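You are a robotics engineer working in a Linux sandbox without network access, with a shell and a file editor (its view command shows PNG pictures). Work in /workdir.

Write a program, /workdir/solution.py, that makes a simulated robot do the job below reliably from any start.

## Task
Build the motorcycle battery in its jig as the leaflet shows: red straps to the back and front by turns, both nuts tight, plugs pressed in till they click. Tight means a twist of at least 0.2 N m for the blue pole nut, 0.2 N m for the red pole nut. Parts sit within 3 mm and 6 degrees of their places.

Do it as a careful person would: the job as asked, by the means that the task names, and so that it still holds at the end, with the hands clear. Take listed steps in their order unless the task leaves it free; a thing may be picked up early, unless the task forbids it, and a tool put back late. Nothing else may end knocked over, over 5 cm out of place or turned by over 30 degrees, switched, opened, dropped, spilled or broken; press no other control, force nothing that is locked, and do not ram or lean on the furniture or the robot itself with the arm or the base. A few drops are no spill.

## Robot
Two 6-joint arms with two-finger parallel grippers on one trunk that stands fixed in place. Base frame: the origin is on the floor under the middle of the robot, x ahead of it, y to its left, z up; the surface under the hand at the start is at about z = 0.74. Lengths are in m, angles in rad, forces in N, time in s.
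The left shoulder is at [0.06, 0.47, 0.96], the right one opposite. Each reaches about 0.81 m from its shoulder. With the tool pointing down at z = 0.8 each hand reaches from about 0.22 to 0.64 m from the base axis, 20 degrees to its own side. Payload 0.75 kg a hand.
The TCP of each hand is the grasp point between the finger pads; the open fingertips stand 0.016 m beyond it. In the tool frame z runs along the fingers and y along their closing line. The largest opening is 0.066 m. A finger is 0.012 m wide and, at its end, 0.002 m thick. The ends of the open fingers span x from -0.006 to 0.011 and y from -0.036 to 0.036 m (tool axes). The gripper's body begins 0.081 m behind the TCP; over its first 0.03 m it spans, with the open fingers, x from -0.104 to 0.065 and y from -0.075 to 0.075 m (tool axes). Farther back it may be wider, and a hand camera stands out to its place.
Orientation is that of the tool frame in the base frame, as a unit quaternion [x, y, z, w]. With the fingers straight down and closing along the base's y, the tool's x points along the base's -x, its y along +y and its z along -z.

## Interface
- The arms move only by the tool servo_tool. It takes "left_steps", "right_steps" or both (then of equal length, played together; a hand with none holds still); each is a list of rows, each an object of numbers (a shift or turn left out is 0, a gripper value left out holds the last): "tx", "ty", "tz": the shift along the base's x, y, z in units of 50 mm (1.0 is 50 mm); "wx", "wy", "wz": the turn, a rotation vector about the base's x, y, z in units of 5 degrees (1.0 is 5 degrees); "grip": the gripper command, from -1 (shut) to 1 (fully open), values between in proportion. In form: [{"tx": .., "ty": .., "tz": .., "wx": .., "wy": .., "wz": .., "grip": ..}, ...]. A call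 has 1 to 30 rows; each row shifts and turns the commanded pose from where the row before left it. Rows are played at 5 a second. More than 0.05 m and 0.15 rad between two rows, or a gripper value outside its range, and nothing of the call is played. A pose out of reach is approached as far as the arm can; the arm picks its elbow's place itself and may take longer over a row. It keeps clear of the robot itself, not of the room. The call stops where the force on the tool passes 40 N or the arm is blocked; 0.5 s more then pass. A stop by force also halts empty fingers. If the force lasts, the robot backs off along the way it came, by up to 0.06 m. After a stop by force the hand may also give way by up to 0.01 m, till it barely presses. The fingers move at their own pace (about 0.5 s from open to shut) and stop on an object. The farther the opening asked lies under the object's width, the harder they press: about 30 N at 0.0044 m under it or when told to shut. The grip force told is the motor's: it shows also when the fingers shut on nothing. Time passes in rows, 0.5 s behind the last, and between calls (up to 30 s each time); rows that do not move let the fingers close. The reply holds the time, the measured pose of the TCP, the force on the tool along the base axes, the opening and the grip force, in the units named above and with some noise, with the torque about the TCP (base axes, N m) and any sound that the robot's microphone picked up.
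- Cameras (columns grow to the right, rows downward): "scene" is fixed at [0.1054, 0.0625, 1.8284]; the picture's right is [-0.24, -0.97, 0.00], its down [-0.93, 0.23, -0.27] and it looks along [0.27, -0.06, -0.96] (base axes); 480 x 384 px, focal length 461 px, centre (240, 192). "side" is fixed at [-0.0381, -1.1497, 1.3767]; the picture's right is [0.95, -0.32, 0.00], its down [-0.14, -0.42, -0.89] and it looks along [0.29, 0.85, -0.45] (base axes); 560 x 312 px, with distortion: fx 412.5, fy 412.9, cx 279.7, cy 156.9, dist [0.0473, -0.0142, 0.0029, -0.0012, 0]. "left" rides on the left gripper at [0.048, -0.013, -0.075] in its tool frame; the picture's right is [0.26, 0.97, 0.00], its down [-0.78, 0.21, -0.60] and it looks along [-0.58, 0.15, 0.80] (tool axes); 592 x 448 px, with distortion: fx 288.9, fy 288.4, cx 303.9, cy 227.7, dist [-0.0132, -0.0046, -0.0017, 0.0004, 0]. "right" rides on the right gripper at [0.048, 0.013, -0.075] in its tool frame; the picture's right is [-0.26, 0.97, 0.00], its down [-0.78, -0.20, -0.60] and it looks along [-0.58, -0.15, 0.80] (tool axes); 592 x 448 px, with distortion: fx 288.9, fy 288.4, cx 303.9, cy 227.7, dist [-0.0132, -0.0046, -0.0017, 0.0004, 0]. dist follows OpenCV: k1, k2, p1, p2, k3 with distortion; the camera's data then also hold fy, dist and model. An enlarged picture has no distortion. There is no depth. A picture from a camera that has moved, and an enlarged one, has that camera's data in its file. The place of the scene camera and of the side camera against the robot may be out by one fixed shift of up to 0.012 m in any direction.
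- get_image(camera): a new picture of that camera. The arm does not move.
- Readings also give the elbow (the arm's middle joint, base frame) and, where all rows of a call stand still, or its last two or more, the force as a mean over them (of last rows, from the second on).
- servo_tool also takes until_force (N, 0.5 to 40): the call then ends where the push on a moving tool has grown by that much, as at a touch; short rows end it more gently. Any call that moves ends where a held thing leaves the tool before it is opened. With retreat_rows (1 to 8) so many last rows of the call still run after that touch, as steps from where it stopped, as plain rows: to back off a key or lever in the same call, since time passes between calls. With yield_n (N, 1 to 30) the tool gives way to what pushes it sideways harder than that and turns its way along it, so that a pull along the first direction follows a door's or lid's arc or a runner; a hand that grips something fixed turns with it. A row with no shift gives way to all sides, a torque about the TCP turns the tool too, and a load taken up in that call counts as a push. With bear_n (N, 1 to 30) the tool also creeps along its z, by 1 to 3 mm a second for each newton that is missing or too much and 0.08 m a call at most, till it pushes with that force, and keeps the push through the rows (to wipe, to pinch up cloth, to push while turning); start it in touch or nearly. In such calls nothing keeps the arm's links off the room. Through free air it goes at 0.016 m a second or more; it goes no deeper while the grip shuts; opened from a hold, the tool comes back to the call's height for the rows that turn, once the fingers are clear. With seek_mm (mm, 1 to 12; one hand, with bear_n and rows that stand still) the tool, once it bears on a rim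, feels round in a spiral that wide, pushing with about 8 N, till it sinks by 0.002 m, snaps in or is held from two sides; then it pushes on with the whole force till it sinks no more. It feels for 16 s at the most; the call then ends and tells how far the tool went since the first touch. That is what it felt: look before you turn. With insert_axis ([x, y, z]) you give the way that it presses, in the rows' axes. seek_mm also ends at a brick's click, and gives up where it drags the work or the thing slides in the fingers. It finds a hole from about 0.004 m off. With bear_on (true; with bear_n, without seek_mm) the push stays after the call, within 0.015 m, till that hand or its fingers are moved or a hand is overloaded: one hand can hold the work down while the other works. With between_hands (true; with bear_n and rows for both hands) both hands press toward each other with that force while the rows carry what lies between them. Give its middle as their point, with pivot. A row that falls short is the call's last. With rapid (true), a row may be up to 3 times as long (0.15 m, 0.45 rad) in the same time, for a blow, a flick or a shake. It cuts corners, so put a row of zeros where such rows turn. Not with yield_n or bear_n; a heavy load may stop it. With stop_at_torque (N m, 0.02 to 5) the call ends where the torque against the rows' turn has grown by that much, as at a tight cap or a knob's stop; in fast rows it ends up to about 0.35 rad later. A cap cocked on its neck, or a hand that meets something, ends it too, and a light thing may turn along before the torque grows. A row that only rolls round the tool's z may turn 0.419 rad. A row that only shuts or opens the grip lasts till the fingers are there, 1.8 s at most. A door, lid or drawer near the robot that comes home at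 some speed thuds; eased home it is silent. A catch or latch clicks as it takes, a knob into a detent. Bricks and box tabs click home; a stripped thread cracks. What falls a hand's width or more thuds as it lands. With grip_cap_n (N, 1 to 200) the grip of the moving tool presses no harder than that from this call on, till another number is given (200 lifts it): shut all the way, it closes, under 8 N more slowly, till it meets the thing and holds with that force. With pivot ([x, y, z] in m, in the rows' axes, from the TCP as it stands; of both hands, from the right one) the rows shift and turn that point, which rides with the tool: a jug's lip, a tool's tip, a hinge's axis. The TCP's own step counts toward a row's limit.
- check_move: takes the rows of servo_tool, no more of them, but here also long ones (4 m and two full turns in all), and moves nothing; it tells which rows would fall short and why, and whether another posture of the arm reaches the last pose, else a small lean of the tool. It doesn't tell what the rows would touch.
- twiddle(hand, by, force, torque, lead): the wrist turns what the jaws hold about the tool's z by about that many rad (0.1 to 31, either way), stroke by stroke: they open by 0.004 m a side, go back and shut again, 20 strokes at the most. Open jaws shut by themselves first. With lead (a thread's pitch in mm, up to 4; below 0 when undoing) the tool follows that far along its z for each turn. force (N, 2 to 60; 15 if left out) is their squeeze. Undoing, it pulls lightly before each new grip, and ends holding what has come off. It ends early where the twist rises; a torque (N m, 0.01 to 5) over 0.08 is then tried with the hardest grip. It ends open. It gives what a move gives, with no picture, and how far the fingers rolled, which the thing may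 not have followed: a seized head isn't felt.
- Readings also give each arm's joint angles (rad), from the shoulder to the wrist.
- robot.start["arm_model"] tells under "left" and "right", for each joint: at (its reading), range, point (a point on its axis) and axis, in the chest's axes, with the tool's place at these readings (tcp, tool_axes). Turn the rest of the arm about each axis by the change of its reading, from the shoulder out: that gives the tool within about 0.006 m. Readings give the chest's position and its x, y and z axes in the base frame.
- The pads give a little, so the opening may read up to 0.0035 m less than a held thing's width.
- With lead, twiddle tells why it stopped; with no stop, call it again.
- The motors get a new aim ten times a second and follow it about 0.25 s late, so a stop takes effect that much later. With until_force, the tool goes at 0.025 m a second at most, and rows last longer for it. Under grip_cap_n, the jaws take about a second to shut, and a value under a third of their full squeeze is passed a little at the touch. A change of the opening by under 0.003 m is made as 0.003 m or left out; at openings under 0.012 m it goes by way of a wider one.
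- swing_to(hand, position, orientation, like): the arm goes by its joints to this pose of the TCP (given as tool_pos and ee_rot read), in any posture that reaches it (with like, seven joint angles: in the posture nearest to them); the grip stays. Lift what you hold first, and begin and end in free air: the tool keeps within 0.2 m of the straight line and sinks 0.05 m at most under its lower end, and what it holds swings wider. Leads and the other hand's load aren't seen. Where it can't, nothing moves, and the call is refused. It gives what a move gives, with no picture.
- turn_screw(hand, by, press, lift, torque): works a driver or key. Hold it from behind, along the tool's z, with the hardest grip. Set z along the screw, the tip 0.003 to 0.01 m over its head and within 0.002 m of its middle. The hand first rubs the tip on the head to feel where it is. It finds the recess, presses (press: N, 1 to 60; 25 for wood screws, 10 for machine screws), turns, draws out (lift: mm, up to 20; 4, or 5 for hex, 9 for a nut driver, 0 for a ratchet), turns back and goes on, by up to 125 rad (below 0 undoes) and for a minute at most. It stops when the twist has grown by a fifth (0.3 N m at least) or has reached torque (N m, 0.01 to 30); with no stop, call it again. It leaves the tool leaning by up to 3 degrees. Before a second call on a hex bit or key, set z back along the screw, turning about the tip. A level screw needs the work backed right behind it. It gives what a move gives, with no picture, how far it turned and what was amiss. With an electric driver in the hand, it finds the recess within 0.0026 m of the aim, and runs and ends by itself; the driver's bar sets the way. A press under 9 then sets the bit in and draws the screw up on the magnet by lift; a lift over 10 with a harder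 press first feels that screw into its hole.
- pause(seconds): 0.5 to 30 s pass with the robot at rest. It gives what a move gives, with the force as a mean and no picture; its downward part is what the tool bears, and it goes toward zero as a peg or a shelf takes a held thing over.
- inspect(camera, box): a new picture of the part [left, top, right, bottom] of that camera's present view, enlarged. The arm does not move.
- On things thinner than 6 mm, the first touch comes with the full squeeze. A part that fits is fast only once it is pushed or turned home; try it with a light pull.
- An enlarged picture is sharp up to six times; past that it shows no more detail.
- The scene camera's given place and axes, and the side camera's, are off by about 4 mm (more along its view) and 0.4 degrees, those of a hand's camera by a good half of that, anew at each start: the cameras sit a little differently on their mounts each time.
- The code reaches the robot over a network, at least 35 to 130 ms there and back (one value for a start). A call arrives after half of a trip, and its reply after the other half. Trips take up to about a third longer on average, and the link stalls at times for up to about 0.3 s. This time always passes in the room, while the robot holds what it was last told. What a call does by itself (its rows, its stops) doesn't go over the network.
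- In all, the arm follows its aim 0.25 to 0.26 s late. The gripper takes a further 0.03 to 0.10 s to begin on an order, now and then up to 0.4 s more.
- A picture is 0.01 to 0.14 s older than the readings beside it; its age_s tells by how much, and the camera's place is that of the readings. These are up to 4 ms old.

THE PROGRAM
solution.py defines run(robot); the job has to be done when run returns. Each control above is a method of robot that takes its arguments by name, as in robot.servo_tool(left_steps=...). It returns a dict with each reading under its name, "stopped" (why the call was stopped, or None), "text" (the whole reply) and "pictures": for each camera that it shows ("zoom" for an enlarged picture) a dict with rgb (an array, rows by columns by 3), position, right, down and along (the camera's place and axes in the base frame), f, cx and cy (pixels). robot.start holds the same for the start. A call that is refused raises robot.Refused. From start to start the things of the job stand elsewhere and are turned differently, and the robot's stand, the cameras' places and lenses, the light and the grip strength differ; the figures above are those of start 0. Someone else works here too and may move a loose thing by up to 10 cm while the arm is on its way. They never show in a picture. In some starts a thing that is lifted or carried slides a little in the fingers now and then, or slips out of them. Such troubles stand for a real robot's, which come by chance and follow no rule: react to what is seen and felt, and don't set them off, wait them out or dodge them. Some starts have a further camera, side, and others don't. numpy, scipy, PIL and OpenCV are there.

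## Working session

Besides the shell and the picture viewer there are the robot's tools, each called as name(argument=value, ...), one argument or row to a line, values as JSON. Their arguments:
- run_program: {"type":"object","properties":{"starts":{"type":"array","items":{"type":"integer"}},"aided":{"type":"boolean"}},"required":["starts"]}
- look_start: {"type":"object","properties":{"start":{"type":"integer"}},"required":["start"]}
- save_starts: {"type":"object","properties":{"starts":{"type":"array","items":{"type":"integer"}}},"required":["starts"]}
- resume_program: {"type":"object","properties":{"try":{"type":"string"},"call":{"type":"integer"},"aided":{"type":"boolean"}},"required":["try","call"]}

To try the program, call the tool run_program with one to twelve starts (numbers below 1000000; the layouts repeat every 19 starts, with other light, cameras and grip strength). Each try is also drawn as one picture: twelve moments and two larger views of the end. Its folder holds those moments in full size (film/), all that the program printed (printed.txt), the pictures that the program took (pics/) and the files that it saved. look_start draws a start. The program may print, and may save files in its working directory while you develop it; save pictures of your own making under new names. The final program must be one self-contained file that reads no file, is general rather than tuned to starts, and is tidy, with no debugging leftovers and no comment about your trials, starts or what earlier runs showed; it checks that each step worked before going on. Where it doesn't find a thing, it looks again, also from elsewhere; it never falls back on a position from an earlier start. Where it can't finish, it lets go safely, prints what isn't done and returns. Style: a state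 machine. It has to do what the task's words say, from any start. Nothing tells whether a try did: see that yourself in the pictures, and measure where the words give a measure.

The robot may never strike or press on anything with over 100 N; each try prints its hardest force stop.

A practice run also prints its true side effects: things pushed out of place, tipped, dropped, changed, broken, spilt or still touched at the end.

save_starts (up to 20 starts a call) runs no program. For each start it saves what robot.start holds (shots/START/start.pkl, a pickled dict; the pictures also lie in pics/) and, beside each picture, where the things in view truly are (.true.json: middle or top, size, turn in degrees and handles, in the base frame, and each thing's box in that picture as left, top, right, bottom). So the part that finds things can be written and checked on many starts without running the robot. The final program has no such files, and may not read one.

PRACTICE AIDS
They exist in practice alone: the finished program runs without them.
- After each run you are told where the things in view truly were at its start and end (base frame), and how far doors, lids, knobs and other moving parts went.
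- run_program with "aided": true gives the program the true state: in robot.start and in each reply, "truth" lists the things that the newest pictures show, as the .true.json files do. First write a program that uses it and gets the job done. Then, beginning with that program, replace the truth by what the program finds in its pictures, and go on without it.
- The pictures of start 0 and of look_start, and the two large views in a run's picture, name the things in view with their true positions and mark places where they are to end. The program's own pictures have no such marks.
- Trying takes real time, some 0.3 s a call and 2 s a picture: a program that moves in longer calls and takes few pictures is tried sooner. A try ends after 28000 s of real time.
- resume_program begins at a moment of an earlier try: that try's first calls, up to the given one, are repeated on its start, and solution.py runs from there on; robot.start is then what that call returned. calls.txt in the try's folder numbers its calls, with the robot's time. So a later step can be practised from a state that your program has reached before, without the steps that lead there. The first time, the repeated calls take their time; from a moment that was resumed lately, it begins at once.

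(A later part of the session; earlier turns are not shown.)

```bash
cd /workdir; grep '^#' runs/027_start0/log.txt | cut -c3-170 | sed -n 1,125p
```

```text
== 0 FIND_FIXTURES minus end group in cell 1 0s
001 find_case  0.63 183 [ 79.1 289.4   0.   -0.   -0.   23.9] 
002 find_case  0.70 218 [-1.  -0.2  0.   0.1 -0.1 -0. ] 
003 find_leaflet  0.78 59 [ 90.4 151.7   1.2  -0.1  -0.2  36.2] 
== 5 CALIBRATE minus end group in cell 1 7s
sight_case 0.64 [16.4 -3.6 -9.3  3.2 -2.9  2.1]
find_fingers 0.96 [ 1.  -1.9  0.4 -0.  -0.  -0.1]
sight_case 0.73 [-0.5  2.4  0.5  0.1 -0.6  0.1]
find_fingers 0.92 [ 1.7  0.9  0.9  0.  -0.1 -0. ]
sight_case 0.72 [-0.2  2.5 -3.   0.3  0.4 -0.1]
find_fingers 0.93 [ 2.1  0.7 -0.   0.  -0.1 -0. ]
sight_case 0.74 [-0.2  4.4 -4.3  0.5  0.1  0.2]
sight_case 0.82 [ 0.3  0.6  1.4 -0.3  0.  -0.2]
sight_case 0.61 [-1.2 -1.1  1.4 -0.1  0.2 -0. ]
sight_case 0.68 [-0.3 -1.   0.  -0.   0.   0. ]
sight_case 0.81 [-0.4  0.1 -0.2  0.   0.1 -0. ]
sight_case 0.65 [-0.  -0.3  0.7 -0.1  0.   0. ]
sight_case 0.65 [ 2.6 -8.   0.6  0.7  0.2 -0.5]
find_fingers 0.99 [ 0.  -1.  -2.  -0.1  0.   0. ]
sight_case 0.63 [-4.4  1.2 -2.   0.3 -0.1  0.5]
find_fingers 0.89 [-0.4  0.4 -2.2 -0.   0.   0. ]
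sight_case 0.66 [ 4.   1.3  6.9  0.3  0.1 -0.1]
find_fingers 0.93 [-1.6  1.2 -1.  -0.  -0.   0.1]
sight_case 0.76 [ 2.  -0.9  1.4 -0.  -0.3 -0.2]
sight_case 0.62 [-0.  -0.2 -0.3  0.1 -0.1  0.1]
sight_case 0.79 [-0.4  0.8  0.6  0.  -0.   0.1]
sight_case 0.66 [ 1.3  0.5  0.3 -0.  -0.  -0.2]
sight_case 0.77 [ 0.5 -1.2 -0.3 -0.1 -0.1 -0.1]
sight_case 0.76 [ 0.2  0.1 -0.6  0.  -0.  -0. ]
left 9 rms [0.5  0.62 0.22 1.14 1.7  1.85] [ 48.4 -11.6 -74.9]
right 9 rms [0.78 0.43 0.6  1.42 2.99 1.13] [ 48.5  15.1 -76.2]
== 57 SURVEY minus end group in cell 1 76s
004 scan red nut 0.43 11 [ 0.3  0.7  0.2 -0.   0.  -0. ] true [0.306, -0.234, 0.747] tilt 0 off [-3.  9.  1.]
005 scan red nut 0.17 -11 [ 0.1 -0.1  0.1  0.  -0.   0.6] true [0.306, -0.234, 0.747] tilt 0 off [-4.  6.  5.]
006 scan cover 0.86 153 [ 0.4  0.8 -0.3 -0.2  0.2  0.1] true [0.424, -0.155, 0.758] tilt 0 off [-3.  9. -0.]
007 scan red nut 0.25 -2 [-5.6 -2.7  0.   0.   0.  -0.3] true [0.306, -0.234, 0.747] tilt 0 off [ 76. 100.   5.]
008 scan seal 0.80 44 [-0.2  0.2 -0.3 -0.1 -0.  -0. ] true [0.257, 0.112, 0.744] tilt 0 off [-2.  9. -0.]
009 scan seal 0.24 -3 [ 3.3 -1.9 -0.1  0.   0.  -0.4] true [0.257, 0.112, 0.744] tilt 0 off [2. 5. 6.]
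010 scan seal 0.37 5 [ 0.7  0.3  0.  -0.   0.2 -1. ] true [0.257, 0.112, 0.744] tilt 0 off [88. -8.  7.]
011 scan seal 0.36 4 [0.4 0.3 0.  0.  0.2 0.2] true [0.257, 0.112, 0.744] tilt 0 off [  88. -112.    6.]
012 scan seal 0.26 -3 [ 1.3 -0.3  0.  -0.1  0.   0.5] true [0.257, 0.112, 0.744] tilt 0 off [ 158. -167.    7.]
013 scan blue nut 0.43 11 [ 0.4  1.2  0.1 -0.  -0.  -0. ] true [0.377, -0.248, 0.747] tilt 0 off [-3.  9.  1.]
014 scan blue nut 0.21 -7 [-0.1  0.6  0.   0.  -0.  -0.3] true [0.377, -0.248, 0.747] tilt 0 off [-3.  6.  5.]
015 scan bush 0.88 50 [ 0.6  0.7 -0.  -0.1  0.1  0. ] true [0.246, -0.205, 0.744] tilt 0 off [-2.  9.  0.]
016 scan plug 0.30 0 [ 0.5  0.5 -0.1  0.  -0.   0. ] true [0.294, -0.313, 0.759] tilt 0 off [-43. 127.  -0.]
017 scan bush 0.18 -10 [-0.3 -0.5  0.   0.  -0.  -0.7] true [0.246, -0.205, 0.744] tilt 0 off [-2. 10.  5.]
018 scan plug 0.18 -9 [ 1.6 -1.2  0.   0.  -0.   0. ] true [0.294, -0.313, 0.759] tilt 0 off [-54. 117. -10.]
019 scan plate group 0.58 27 [-0.9 -0.1 -0.2 -0.1 -0.  -0.1] true [0.39, 0.23, 0.8] tilt 0 off [-2.  9. -0.]
020 scan red nut 0.31 0 [-2.7  0.9 -0.1 -0.  -0.   1.7] true [0.306, -0.234, 0.747] tilt 0 off [134. 396.   5.]
021 scan minus end group 0.46 17 [-0.9 -0.6 -0.2 -0.1 -0.   1.2] true [0.39, 0.302, 0.816] tilt 0 off [ -2. -63.   0.]
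022 scan plus end group 0.34 7 [-0.8 -0.  -0.2 -0.1 -0.   0.2] true [0.39, 0.374, 0.816] tilt 0 off [  -2. -135.    0.]
023 scan plate group 0.54 23 [-2.2  0.7  0.1 -0.1  0.1 -0.5] true [0.39, 0.266, 0.8] tilt 0 off [-3.  9.  0.]
024 scan minus end group 0.40 16 [-2.8 -0.1 -0.1 -0.2  0.2 -2.6] true [0.39, 0.302, 0.816] tilt 0 off [-6. -1.  0.]
025 scan red nut 0.54 8 [-2.6  1.2 -0.1  0.   0.   1.3] true [0.306, -0.234, 0.747] tilt 0 off [132. 446.   5.]
026 scan plus end group 0.32 3 [-2.4  0.5  0.  -0.1  0.1 -0.8] true [0.39, 0.374, 0.816] tilt 0 off [ -3. -99.   1.]
027 scan minus end group 0.63 53 [-2.6 -0.  -0.4 -0.3  0.2 -0.3] true [0.39, 0.302, 0.816] tilt 0 off [-3.  9.  0.]
028 scan plate group 0.48 18 [-2.2  0.2 -0.2 -0.  -0.   0.6] true [0.39, 0.338, 0.8] tilt 0 off [ -3. -27.  -0.]
029 scan red nut 0.45 5 [-3.2  1.5 -0.1  0.   0.  -0. ] true [0.306, -0.234, 0.747] tilt 0 off [132. 496.   5.]
030 scan plus end group 0.32 3 [-2.2  0.2 -0.3  0.  -0.   1. ] true [0.39, 0.374, 0.816] tilt 0 off [ -3. -63.   0.]
031 scan plate group 0.55 24 [-2.6  0.2 -0.3 -0.1  0.1 -0. ] true [0.39, 0.338, 0.8] tilt 0 off [-3.  9. -0.]
032 scan minus end group 0.35 8 [-2.4  0.2 -0.2 -0.1  0.   0.1] true [0.39, 0.302, 0.816] tilt 0 off [-3. 45.  0.]
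033 scan red nut 0.51 8 [-3.2  0.2 -0.1 -0.  -0.   0.5] true [0.306, -0.234, 0.747] tilt 0 off [132. 543.   5.]
034 scan minus end group 0.25 -5 [ 2.9  1.7 -0.1 -0.   0.   2. ] true [0.39, 0.302, 0.816] tilt 0 off [ 24. -19. -67.]
035 scan plate group 0.47 17 [-2.8  0.3 -0.   0.  -0.  -0.1] true [0.39, 0.41, 0.8] tilt 0 off [-3.  9.  0.]
036 scan red nut 0.43 6 [-3.2  0.1 -0.1 -0.  -0.  -0.5] true [0.306, -0.234, 0.747] tilt 0 off [132. 643.   5.]
037 scan minus end group 0.32 3 [-2.8  0.6  0.1  0.2 -0.1 -0.4] true [0.39, 0.302, 0.816] tilt 0 off [ -3. 117.   1.]
038 scan minus end group 0.20 -12 [ 1.  -0.4  0.  -0.   0.  -2.7] true [0.39, 0.302, 0.816] tilt 0 off [ 20. 135. -67.]
039 scan plus end group 0.57 42 [-3.1  0.3 -0.3  0.1  0.2 -0.6] true [0.39, 0.374, 0.816] tilt 0 off [-3.  9.  0.]
040 scan plate group 0.49 18 [-2.7  0.2 -0.2 -0.  -0.1 -0.6] true [0.39, 0.41, 0.8] tilt 0 off [ -4. -27.  -0.]
041 scan red nut 0.35 2 [-2.9  0.6 -0.  -0.  -0.  -0. ] true [0.306, -0.234, 0.747] tilt 0 off [ 82. 593.   1.]
042 scan red nut 0.30 0 [-0.9  1.4 -0.  -0.   0.  -1.4] true [0.306, -0.234, 0.747] tilt 0 off [ 83. 596.   5.]
043 scan seal 0.42 9 [-4.3  2.4 -0.2 -0.   0.  -2.1] true [0.257, 0.112, 0.744] tilt 0 off [103.  59.   6.]
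044 scan seal 0.08 -6 [-2.1 -0.  -0.   0.  -0.   0. ] true [0.257, 0.112, 0.744] tilt 0 off [189. 268.   6.]
045 scan seal 0.17 -6 [-2.1  0.7 -0.  -0.   0.   0.2] true [0.257, 0.112, 0.744] tilt 0 off [ -59. -285.    7.]
046 scan seal 0.29 0 [-2.8  0.7 -0.   0.  -0.  -1.8] true [0.257, 0.112, 0.744] tilt 0 off [ 83. 146.   6.]
047 scan seal 0.85 48 [-0.5 -0.8 -0.1  0.   0.   0. ] true [0.337, -0.44, 0.744] tilt 0 off [-3.  9. -0.]
048 scan seal 0.25 -4 [-0.3  0.3 -0.   0.   0.   1.3] true [0.337, -0.44, 0.744] tilt 0 off [-4. 14.  6.]
049 scan blue nut 0.47 14 [-0.7  0.   0.2  0.  -0.  -0. ] true [0.377, -0.248, 0.747] tilt 0 off [-3.  9.  1.]
050 scan blue nut 0.21 -4 [-1.6 -0.5 -0.  -0.  -0.  -0.2] true [0.377, -0.248, 0.747] tilt 0 off [-5.  8.  5.]
051 scan plug 0.69 23 [-0.7 -0.1 -0.2 -0.   0.  -0. ] true [0.294, -0.313, 0.759] tilt 0 off [ -3. -26.  -0.]
052 scan plug 0.34 2 [-0.8  0.4  0.   0.   0.  -0. ] true [0.294, -0.313, 0.759] tilt 0 off [ -3. -35.  -7.]
053 scan plug 0.19 -7 [-0.8 -0.3 -0.   0.  -0.   0.9] true [0.294, -0.313, 0.759] tilt 0 off [ -2. -31. -10.]
054 scan bush 0.21 -7 [-0.7  0.3 -0.   0.   0.  -0.5] true [0.246, -0.205, 0.744] tilt 0 off [  46. -139.    4.]
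055 scan plug 0.71 24 [-0.9 -0.5 -0.2 -0.   0.  -0. ] true [0.366, -0.313, 0.759] tilt 0 off [-3.  8. -0.]
056 scan plug 0.28 -1 [-1.8 -0.3 -0.   0.   0.  -2.2] true [0.366, -0.313, 0.759] tilt 0 off [  2.  -3. -10.]
057 scan plug 0.32 1 [-1.2  0.   0.  -0.   0.  -0. ] true [0.366, -0.313, 0.759] tilt 0 off [ 0.  0. -7.]
058 scan bush 0.23 -6 [-1.2 -0.2 -0.   0.   0.  -0.8] true [0.246, -0.205, 0.744] tilt 0 off [ 119. -105.    4.]
059 scan plug 0.68 22 [-1.  -0.6 -0.2 -0.   0.  -0. ] true [0.294, -0.313, 0.759] tilt 0 off [-3.  8. -0.]
060 scan plug 0.32 1 [-0.7 -0.6  0.  -0.   0.   0. ] true [0.294, -0.313, 0.759] tilt 0 off [-3. -0. -7.]
061 scan plug 0.25 -3 [-1.  -0.7  0.   0.  -0.  -0.9] true [0.294, -0.313, 0.759] tilt 0 off [ -3.   5. -10.]
062 scan bush 0.26 -1 [-0.8 -0.4  0.   0.   0.  -0.3] true [0.246, -0.205, 0.744] tilt 0 off [  45. -110.    5.]
063 scan plug 0.72 24 [-1.1 -0.6 -0.2 -0.   0.  -0. ] true [0.366, -0.313, 0.759] tilt 0 off [ -3. -26.  -0.]
064 scan plug 0.20 -6 [-1.5 -0.8  0.   0.  -0.   2.4] true [0.366, -0.313, 0.759] tilt 0 off [  0. -31. -10.]
065 scan plug 0.35 3 [-1.5 -0.2  0.  -0.   0.  -0. ] true [0.366, -0.313, 0.759] tilt 0 off [ -0. -36.  -7.]
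066 scan bush 0.23 -6 [-1.8 -0.3 -0.   0.   0.  -1.1] true [0.246, -0.205, 0.744] tilt 0 off [ 119. -141.    5.]
067 scan plug 0.68 22 [-1.4 -0.9 -0.2 -0.   0.  -0. ] true [0.33, -0.313, 0.759] tilt 0 off [-3.  8. -0.]
068 scan plug 0.31 0 [-1.4 -0.9  0.  -0.   0.   0. ] true [0.33, -0.313, 0.759] tilt 0 off [-1. -1. -7.]
069 scan plug 0.28 -1 [-1.6 -1.   0.   0.   0.   1.1] true [0.33, -0.313, 0.759] tilt 0 off [ -3.   4. -10.]
070 scan bush 0.19 -9 [-1.9 -0.6  0.  -0.  -0.   0.1] true [0.246, -0.205, 0.744] tilt 0 off [  81. -104.    5.]
071 scan plug 0.69 23 [-1.5 -0.7 -0.2 -0.   0.  -0. ] true [0.33, -0.313, 0.759] tilt 0 off [ -4. -26.  -0.]
072 scan plug 0.32 1 [-2.5 -0.5  0.   0.   0.  -2.4] true [0.33, -0.313, 0.759] tilt 0 off [ -1. -40. -10.]
073 scan plug 0.35 3 [-1.7 -0.4 -0.  -0.   0.  -0. ] true [0.33, -0.313, 0.759] tilt 0 off [ -2. -36.  -7.]
074 scan bush 0.21 -8 [-2.2 -0.6  0.   0.   0.  -0.7] true [0.246, -0.205, 0.744] tilt 0 off [  81. -140.    4.]
075 scan bush 0.81 42 [-2.9 -3.4 -0.3 -0.  -0.  -0. ] true [0.519, 0.029, 0.744] tilt 0 off [-4.  5.  0.]
076 scan bush 0.24 -3 [-2.2 -3.  -0.1 -0.   0.  -0.2] true [0.519, 0.029, 0.744] tilt 0 off [-9.  1.  4.]
077 scan plug 0.23 -3 [-3.6 -3.3 -0.2  0.   0.   0. ] true [0.366, -0.313, 0.759] tilt 0 off [148. 347.  -7.]
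078 scan plug 0.45 7 [ 1.2  0.2 -0.  -0.   0.  -0. ] true [0.366, -0.313, 0.759] tilt 0 off [135. 337.  -0.]
079 scan plate group 0.18 -5 [-0.3 -0.5 -0.   0.  -0.   0.2] true [0.39, 0.23, 0.8] tilt 0 off [ 242. -410.    0.]
080 scan plate group 0.16 -4 [-0.5 -0.5 -0.   0.  -0.   0.1] true [0.39, 0.23, 0.8] tilt 0 off [ 235. -436.   -0.]
081 scan plus end group 0.35 2 [ 0.3  1.7 -0.  -0.1  0.   0.2] true [0.39, 0.374, 0.816] tilt 0 off [ 210. -463.    1.]
082 scan plate group 0.23 -3 [-0.3  1.8 -0.1 -0.   0.  -0. ] true [0.39, 0.23, 0.8] tilt 0 off [ 223. -350.   -0.]
083 scan minus end group 0.25 -1 [ 1.3  1.8  0.  -0.   0.  -0.2] true [0.39, 0.302, 0.816] tilt 0 off [ 224. -409.    1.]
084 scan red nut 0.45 13 [-1.1 -1.4  0.2  0.  -0.   0. ] true [0.306, -0.234, 0.747] tilt 0 off [-3.  8.  1.]
085 scan red nut 0.19 -9 [-0.1 -0.2  0.   0.  -0.   0.3] true [0.306, -0.234, 0.747] tilt 0 off [-6.  9.  5.]
086 scan plate group 0.24 -5 [-1.4 -1.2 -0.1  0.  -0.  -1. ] true [0.39, 0.23, 0.8] tilt 0 off [ 206. -419.   -0.]
087 scan plus end group 0.19 -16 [ 1.6  0.1  0.2 -0.   0.1 -1.6] true [0.39, 0.374, 0.816] tilt 0 off [ 207. -563.    1.]
088 scan red nut 0.66 31 [ 0.   0.1  0.   0.  -0.   0. ] true [0.306, -0.234, 0.747] tilt 0 off [-4. 10.  1.]
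089 scan red nut 0.30 0 [-0.8 -0.5  0.  -0.  -0.  -0.6] true [0.306, -0.234, 0.747] tilt 0 off [-5.  9.  5.]
090 scan plus end group 0.15 -25 [-4.3  5.4 -0.1 -0.1 -0.   1.7] true [0.39, 0.374, 0.816] tilt 0 off [-127. -552.    0.]
missing {}
== 112 CHOOSE minus end group in cell 1 279s
move left lean 0 cost 0.5 True [0.3863 0.3106 0.7458] [0.4082 0.1066 0.7506]
== 112 PICK minus end group in cell 1 279s
091 locate minus end group 0.55 40 [ 2.2  1.3 -0.8  0.5 -0.2  0.7] true [0.39, 0.302, 0.816] tilt 0 off [-1. 10. -1.]
092 locate minus end group 0.55 40 [ 2.   1.3 -0.4  0.6 -0.   0.8] true [0.39, 0.302, 0.816] tilt 0 off [-1.  9. -0.]
```

View /workdir/runs/027_start0/film.png

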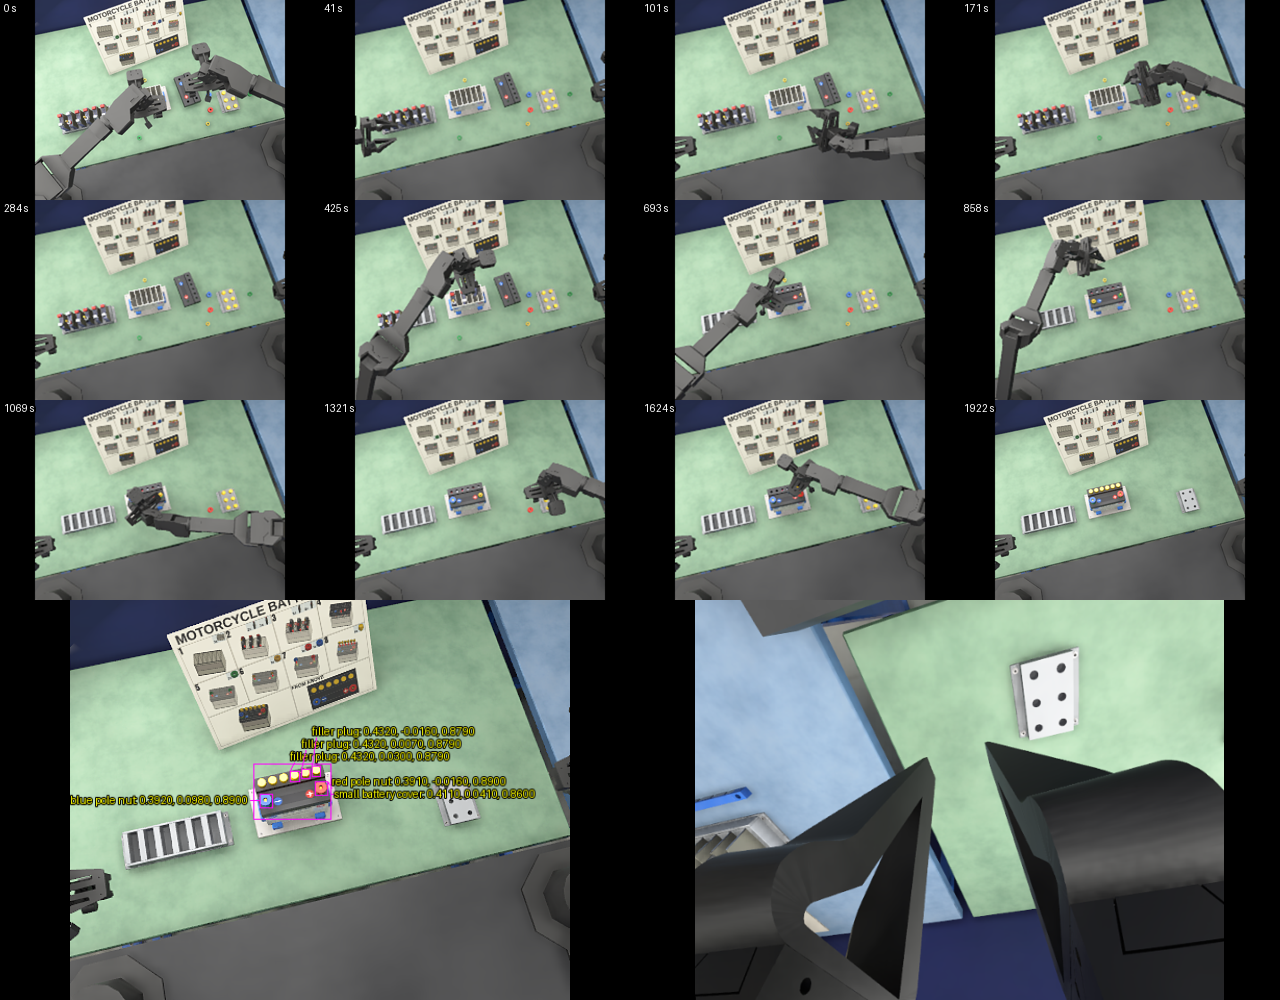

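```bash
cd /workdir; wc -l src/*.py dev/w.py; ls runs | tail -8; ls runs/027_start0 | head -30
```

```text
  163 src/s1_geometry.py
  243 src/s2_arm.py
  249 src/s3_vision.py
  217 src/s4_models.py
  176 src/s5_look.py
  223 src/s6_plan.py
  244 src/s7_skills.py
  291 src/s8_job.py
  101 dev/w.py
 1907 total
022_start1
023_start1
024_start1
025_start1
026_start1
027_start0
027_start1
027_start8
calls.txt
ck0005.pkl
ck0057.pkl
ck0112.pkl
ck0122.pkl
ck0135.pkl
ck0145.pkl
ck0169.pkl
ck0180.pkl
ck0193.pkl
ck0203.pkl
ck0214.pkl
ck0226.pkl
ck0238.pkl
ck0250.pkl
ck0282.pkl
ck0293.pkl
ck0308.pkl
ck0321.pkl
ck0372.pkl
ck0383.pkl
ck0395.pkl
ck0408.pkl
ck0413.pkl
ck0418.pkl
ck0427.pkl
ck0440.pkl
ck0455.pkl
ck0471.pkl
ck0482.pkl
```

```bash
cd /workdir; cat src/s1_geometry.py src/s2_arm.py
```

```text
import enum
import functools
import itertools
from collections import Counter, namedtuple

import cv2
import numpy as np
from numpy.lib.stride_tricks import sliding_window_view
from scipy.ndimage import distance_transform_edt, gaussian_filter1d
from scipy.spatial import ConvexHull
from scipy.spatial.transform import Rotation

MM = 0.001
DEG = np.pi / 180
UP = np.array([0.0, 0.0, 1.0])
TABLE = 0.74


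# ---------------------------------------------------------------- geometry

def rot_y(a):
    return np.array([[np.cos(a), 0, np.sin(a)], [0, 1, 0], [-np.sin(a), 0, np.cos(a)]])


def rot_z(a):
    return np.array([[np.cos(a), -np.sin(a), 0], [np.sin(a), np.cos(a), 0], [0, 0, 1]])


def rot(vector):
    return cv2.Rodrigues(np.array(vector, float))[0]


def rotvec(R):
    return Rotation.from_matrix(R).as_rotvec()


def unit(v):
    return v / (np.linalg.norm(v, axis=-1, keepdims=True) + 1e-12)


def skew(v):
    return np.array([[0, -v[2], v[1]], [v[2], 0, -v[0]], [-v[1], v[0], 0]])


def frame(position=(0, 0, 0), R=None):
    T = np.eye(4)
    T[:3, 3] = position
    if R is not None:
        T[:3, :3] = R
    return T


def inverse(T):
    return frame(-T[:3, :3].T @ T[:3, 3], T[:3, :3].T)


def apply(T, points):
    return np.asarray(points) @ T[:3, :3].T + T[:3, 3]


def moved(T, shift):
    return frame(shift) @ T


def raised(T, height):
    return moved(T, height * UP)


def twist(x):
    return frame(x[:3], rot(x[3:]))


def untwist(T):
    return np.r_[T[:3, 3], rotvec(T[:3, :3])]


def adjoint(T):
    """Carries a twist from T's own axes into those of its parent."""
    R = T[:3, :3]
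    return np.block([[R, skew(T[:3, 3]) @ R], [np.zeros((3, 3)), R]])


def difference(A, B):
    """Shift and turn, in world axes, that lead from frame B to frame A."""
    return np.r_[A[:3, 3] - B[:3, 3], rotvec(A[:3, :3] @ B[:3, :3].T)]


def blend(A, B, t):
    d = difference(B, A) * t
    return frame(A[:3, 3] + d[:3], rot(d[3:]) @ A[:3, :3])


def tilt_of(T):
    return np.arccos(np.clip(T[2, 2], -1, 1))


def hand_axes(yaw, lean):
    """Fingers down and closing level; a positive lean lays the hand over toward its camera."""
    return rot_z(yaw) @ rot_y(np.pi - lean)


def spread(shift, turn):
    """Covariance of a pose from its standard deviations, each a number or three."""
    return np.diag(np.r_[np.broadcast_to(shift, 3), np.broadcast_to(turn, 3)] ** 2)


def carried(T, covariance):
    """A covariance given in T's own axes, told in those of its parent."""
    return adjoint(T) @ covariance @ adjoint(T).T


def turned_about(point, R):
    return frame(point, R) @ frame(-np.asarray(point))


class Solid:
    """The convex hull of some points."""

    def __init__(self, points):
        self.points = np.array(points, float).reshape(-1, 3)
        hull = ConvexHull(self.points)
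        planes, self.triangles = hull.equations, self.points[hull.simplices]
        self.planes = planes[np.unique(np.round(planes, 5), axis=0, return_index=True)[1]]

    def distance(self, points):
        return (points @ self.planes[:, :3].T + self.planes[:, 3]).max(-1)

    def cloud(self, spacing=4 * MM):
        """Points all over its surface."""
        points = []
        for a, b, c in self.triangles:
            n = int(np.linalg.norm([a - b, b - c, c - a], axis=1).max() / spacing) + 1
            i, j = np.triu_indices(n + 1)
            points.append(a + np.outer(i / n, b - a) + np.outer(1 - j / n, c - a))
        points = np.concatenate(points)
        return points[np.unique(np.round(points / spacing), axis=0, return_index=True)[1]]

    def hides(self, points, eye, margin=0.0):
        a = points @ self.planes[:, :3].T + self.planes[:, 3] - margin
        b = self.planes[:, :3] @ eye + self.planes[:, 3] - margin
        with np.errstate(divide='ignore', invalid='ignore'):
            t = a / (a - b)
        enter = np.where(a > 0, np.where(b > 0, 2, t), 0).max(1)
        leave = np.where((b > 0) & (a <= 0), t, 1).min(1)
        return enter < leave


def box(low, high):
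    return Solid(list(itertools.product(*zip(low, high))))


def polygon(x, y, z, radius, corners=24):
    a = np.arange(corners) * 2 * np.pi / corners
    return np.c_[x + radius * np.cos(a), y + radius * np.sin(a), np.full(corners, z)]


def oblong(x, y, z):
    return np.array([(x[0], y[0], z), (x[1], y[0], z), (x[1], y[1], z), (x[0], y[1], z)])


def column(x, y, radius, bottom, top):
    return Solid([polygon(x, y, z, radius, 12) for z in (bottom, top)])


# ---------------------------------------------------------------- one arm

UPPER_ARM, ELBOW_ANGLE, FOREARM, HAND = 0.30585, 0.19595, 0.3, 0.1997
MAX_OPENING = 0.066
FRICTION = np.array([3.2, 12.0, 6.5, 2.6, 3.0, 2.4]) * 1e-3     # rad by which each joint trails
DROOP = np.array([0, 2.6, 2.0, 10.0, 8.0, 0]) * 1e-3            # rad by which it sinks for each N m

# What the readings leave out: joint offsets, sag, stand, link lengths and camera mount.
OFFSET, SAG, STAND, LENGTH, MOUNT = np.s_[0:6], np.s_[6:12], np.s_[12:15], np.s_[15:17], np.s_[17:23]
ERROR_SIZES = np.r_[[0.04] * 6, 1e-6, 0.002, 0.003, 0.01, 0.012, 1e-6, [0.012] * 3, [0.002] * 2,
                    0.003, 0.003, 0.004, [0.005] * 3]


class Lost(Exception):
    """The part is no longer between the fingers."""


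class Blocked(Exception):
    """The hand did not get where it was sent."""


class Arm:
    """Kinematics, calibration and motion of one arm. Poses are true poses, not read ones."""

    def __init__(self, robot, name):
        self.robot, self.name = robot, name
        self.side = -1 if name == 'left' else 1
        start = robot.start
        self.shoulder = np.add(start['chest position'], start['arm_model'][name]['point'][1])
        self.errors = np.zeros(len(ERROR_SIZES))
        self.doubt = np.diag(ERROR_SIZES ** 2)
        self.sightings = []
        self.lag = np.zeros(6)
        self.clicked = False
        self.read(start)
        self.mount = inverse(self.chain(self.q)[0]) @ told_pose(start['pictures'][name])
        self.lens = self.mount

    def chain(self, q, stretch=(0, 0)):
        """The tool's pose, and a point on and the axis of each joint."""
        waist = rot_z(self.side * q[0])
        elbow = self.shoulder + waist @ rot_y(q[1] + ELBOW_ANGLE)[:, 2] * (UPPER_ARM + stretch[0])
        forearm = waist @ rot_y(q[1] + q[2])
        wrist = elbow + forearm[:, 2] * (FOREARM + stretch[1])
        fork = forearm @ rot_z(self.side * q[3])
        R = fork @ rot_y(q[4]) @ rot_z(self.side * q[5])
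        points = np.array([self.shoulder, self.shoulder, elbow, wrist, wrist, wrist])
        axes = np.array([self.side * UP, waist[:, 1], waist[:, 1],
                         self.side * forearm[:, 2], fork[:, 1], self.side * R[:, 2]])
        return frame(wrist + R[:, 2] * HAND, R), points, axes

    def jacobian(self, q, point):
        _, points, axes = self.chain(q)
        return np.c_[np.cross(axes, point - points), axes].T

    def weight_torques(self, q):
        tool, points, axes = self.chain(q)
        centres = np.array([0.3 * points[1] + 0.7 * points[2], 0.4 * points[2] + 0.6 * points[3],
                            apply(tool, (-0.012, 0, -0.12))])
        borne = np.array([[8, 7, 7.4]] * 2 + [[0, 7, 7.4]] + [[0, 0, 7.4]] * 3)
        levers = borne @ centres - borne.sum(1)[:, None] * points
        return levers[:, 0] * axes[:, 1] - levers[:, 1] * axes[:, 0]

    def solve(self, tool):
        """The joint angles of the ideal arm for a pose; one too far is approached."""
        wrist = tool[:3, 3] - tool[:3, 2] * HAND - self.shoulder
        d = min(np.linalg.norm(wrist), UPPER_ARM + FOREARM - 0.003)
        heading = np.arctan2(wrist[1], wrist[0])
        fall = np.arctan2(np.hypot(*wrist[:2]), wrist[2])
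        upper = fall - np.arccos((UPPER_ARM ** 2 + d * d - FOREARM ** 2) / (2 * UPPER_ARM * d))
        lower = fall + np.arccos((FOREARM ** 2 + d * d - UPPER_ARM ** 2) / (2 * FOREARM * d))
        M = (rot_z(heading) @ rot_y(lower)).T @ tool[:3, :3]
        return np.array([self.side * heading, upper - ELBOW_ANGLE, lower - upper + ELBOW_ANGLE,
                         self.side * np.arctan2(M[1, 2], M[0, 2]), np.arccos(np.clip(M[2, 2], -1, 1)),
                         self.side * np.arctan2(M[2, 1], -M[2, 0])])

    def bend(self, q):
        return self.errors[OFFSET] + self.errors[SAG] * self.weight_torques(q)

    def camera(self, q=None):
        q = self.q if q is None else q
        flange = self.chain(q + self.bend(q), self.errors[LENGTH])[0]
        return moved(flange, self.errors[STAND]) @ twist(self.errors[MOUNT]) @ self.mount

    def tool(self, q=None):
        return self.camera(q) @ inverse(self.lens)

    def flange(self, tool):
        return moved(tool @ self.lens @ inverse(twist(self.errors[MOUNT]) @ self.mount), -self.errors[STAND])

    def joints_for(self, tool):
        """The joint readings at which the tool truly has this pose."""
        flange = self.flange(tool)
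        q = self.solve(flange)
        q = self.solve(moved(flange, self.chain(q)[0][:3, 3] - self.chain(q, self.errors[LENGTH])[0][:3, 3]))
        return q - self.bend(q - self.errors[OFFSET])

    def stretch(self, tool):
        """How far the wrist is from the shoulder."""
        flange = self.flange(tool)
        return np.linalg.norm(flange[:3, 3] - flange[:3, 2] * HAND - self.shoulder) - self.errors[LENGTH].sum()

    def strain(self, tool):
        """0 for an easy pose, 1 or more for one at the arm's limits."""
        stretch = self.stretch(tool)
        if not 0.2 < stretch < 0.6:
            return 9.0
        q = self.joints_for(tool)
        return max(0, (stretch - 0.55) / 0.048, (abs(q[3]) - 1.3) / 0.6, (0.55 - q[4]) / 0.3,
                   (q[4] - 2.0) / 0.13, (abs(q[5]) - 2.6) / 0.35, (q[2] - 2.6) / 0.3)

    # Calibration

    def sensitivity(self, q):
        """How the camera shifts and turns, in world axes, with each of the errors."""
        flange, points, axes = self.chain(q + self.bend(q))
        eye = apply(flange, self.mount[:3, 3])
        joints = self.jacobian(q + self.bend(q), eye)
        shifts = np.c_[np.eye(3), unit(points[2] - points[1]), unit(points[3] - points[2])]
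        return np.c_[joints, joints * self.weight_torques(q), np.r_[shifts, 0 * shifts],
                     adjoint(moved(flange, -eye))]

    def calibrate(self):
        """Fits the errors to the sightings: joint readings, the camera's pose seen there, its covariance."""
        for _ in range(3):
            information = np.diag(ERROR_SIZES ** -2.0)
            pull = -information @ self.errors
            for q, camera, covariance in self.sightings:
                miss = difference(camera, self.camera(q))
                weight = np.linalg.inv(covariance + spread(0.4 * MM, 0.1 * DEG))
                if len(self.sightings) > 4:
                    weight = weight / (1 + miss @ weight @ miss / 30)
                J = self.sensitivity(q)
                information += J.T @ weight @ J
                pull += J.T @ weight @ miss
            self.errors += np.linalg.solve(information, pull)
        self.doubt = np.linalg.inv(information)

    def camera_covariance(self):
        J = self.sensitivity(self.q)
        return J @ self.doubt @ J.T + spread(0.5 * MM, 0.15 * DEG)

    # Motion

    def read(self, reply):
        """Takes the joint angles that agree best with the readings of the joints and of the tool."""
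        self.reply = reply
        q = np.delete(np.array(reply[self.name + '_joint angles'], float), 2)
        tool = frame(reply[self.name + '_tool_pos'], Rotation.from_quat(reply[self.name + '_ee_rot']).as_matrix())
        trust = np.repeat([1 / 0.13, 1 / 0.9], 3)
        A = np.r_[self.jacobian(q, tool[:3, 3]) * trust[:, None], np.eye(6) / 0.6]
        self.q = q + np.linalg.lstsq(A, np.r_[difference(tool, self.chain(q)[0]) * trust, np.zeros(6)], rcond=None)[0]
        self.opening = reply[self.name + '_opening']
        self.force = np.array(reply[self.name + '_contact_force'])
        self.torque = np.array(reply[self.name + '_torque'])

    def command(self, q, lag):
        return self.chain(q + lag - DROOP * self.weight_torques(q))[0]

    def rows_between(self, A, B):
        step = difference(B, A)
        count = int(max(np.linalg.norm(step[:3]) / 0.048, np.linalg.norm(step[3:]) / 0.145)) + 1
        values = np.r_[step[:3] / 0.05, step[3:] / (5 * DEG)] / count
        return [dict(zip(('tx', 'ty', 'tz', 'wx', 'wy', 'wz'), map(float, values))) for _ in range(count)]

    def servo(self, rows, **options):
        """Tells whether all rows were played."""
        self.read(self.robot.servo_tool(**{self.name + '_steps': rows}, **options))
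        text = self.reply['text']
        self.clicked |= any(sound in text.partition('heard')[2] for sound in ('snap', 'click'))
        if not self.reply['stopped'] and 'out of reach' not in text:
            return True
        self.lag = np.zeros(6)
        if 'left the tool' in text:
            raise Lost
        return False

    def play(self, path, touching=False, **options):
        """Passes through joint readings, a row each, leading every joint by what it trails."""
        q, lag, way = self.q.copy(), self.lag.copy(), np.zeros(6)
        last = self.command(q, lag)
        rows = []
        for target in path:
            moving = np.abs(target - q) > 0.0008
            way = np.where(moving, np.sign(target - q), way)
            lag = np.where(way != 0, way * FRICTION, np.clip(lag, -FRICTION, FRICTION))
            q = np.where(moving, target, q)
            aim = self.command(q, lag)
            rows += self.rows_between(last, aim)
            last = aim
        for k in range(0, len(rows), 30):
            if not self.servo(rows[k:k + 30], **options):
                return False
        self.lag = lag + q - self.q
        if not touching:
            self.lag = np.clip(self.lag, -FRICTION, FRICTION)
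        return True

    def line(self, goal, step=0.03, start=None):
        """Joint readings along the straight way to a pose."""
        start = self.tool() if start is None else start
        d = difference(goal, start)
        count = int(max(np.linalg.norm(d[:3]) / step, np.linalg.norm(d[3:]) / (4 * step))) + 1
        return [self.joints_for(blend(start, goal, k / count)) for k in range(1, count + 1)]

    def sweep(self, goal, low=np.zeros(3), **options):
        """A long way by the joints, on which a point of the tool does not sink below the straight line."""
        q0, q1 = self.q, self.joints_for(goal)
        A, B = self.chain(q0)[0], self.chain(q1)[0]
        turns = np.abs(q1 - q0)
        count = int(max(np.linalg.norm(B[:3, 3] - A[:3, 3]) / 0.036, turns[3:].sum() / 0.2, turns.max() / 0.13)) + 2
        path = []
        for t in np.arange(1, count + 1) / count:
            q = (1 - t) * q0 + t * q1
            tool = self.chain(q)[0]
            dip = ((1 - t) * apply(A, low) + t * apply(B, low) - apply(tool, low))[2]
            path.append(np.r_[self.solve(raised(tool, dip))[:3], q[3:]] if dip > 0.002 else q)
        return self.play(path + path[-1:] * 2, **options)

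    def go(self, goal, step=0.03, rest=1, **options):
        path = self.line(goal, step)
        return self.play(path + path[-1:] * rest, **options)

    def grip(self, opening, **options):
        """Moves the fingers alone."""
        row = {'grip': float(np.clip(2 * opening / MAX_OPENING - 1, -1, 1))}
        before = self.q
        self.servo([row], **options)
        self.lag += before - self.q

    def align(self, goal, allowed, point=np.zeros(3), tries=6):
        """Corrects the pose till a point of the tool is within the allowed shifts and turns of its place."""
        for attempt in range(tries + 1):
            now = self.tool() @ frame(point)
            miss = difference(goal @ frame(point), now) / allowed
            if np.hypot(*miss[:2]) < 1 and np.abs(miss).max() < 1:
                return True
            if attempt < tries:
                A = np.r_[self.jacobian(self.q, now[:3, 3]) / allowed[:, None], np.diag(0.15 / 0.003 * FRICTION / 0.004)]
                self.play([self.q + np.linalg.lstsq(A, np.r_[miss, np.zeros(6)], rcond=None)[0]] * 2)
        return False
```

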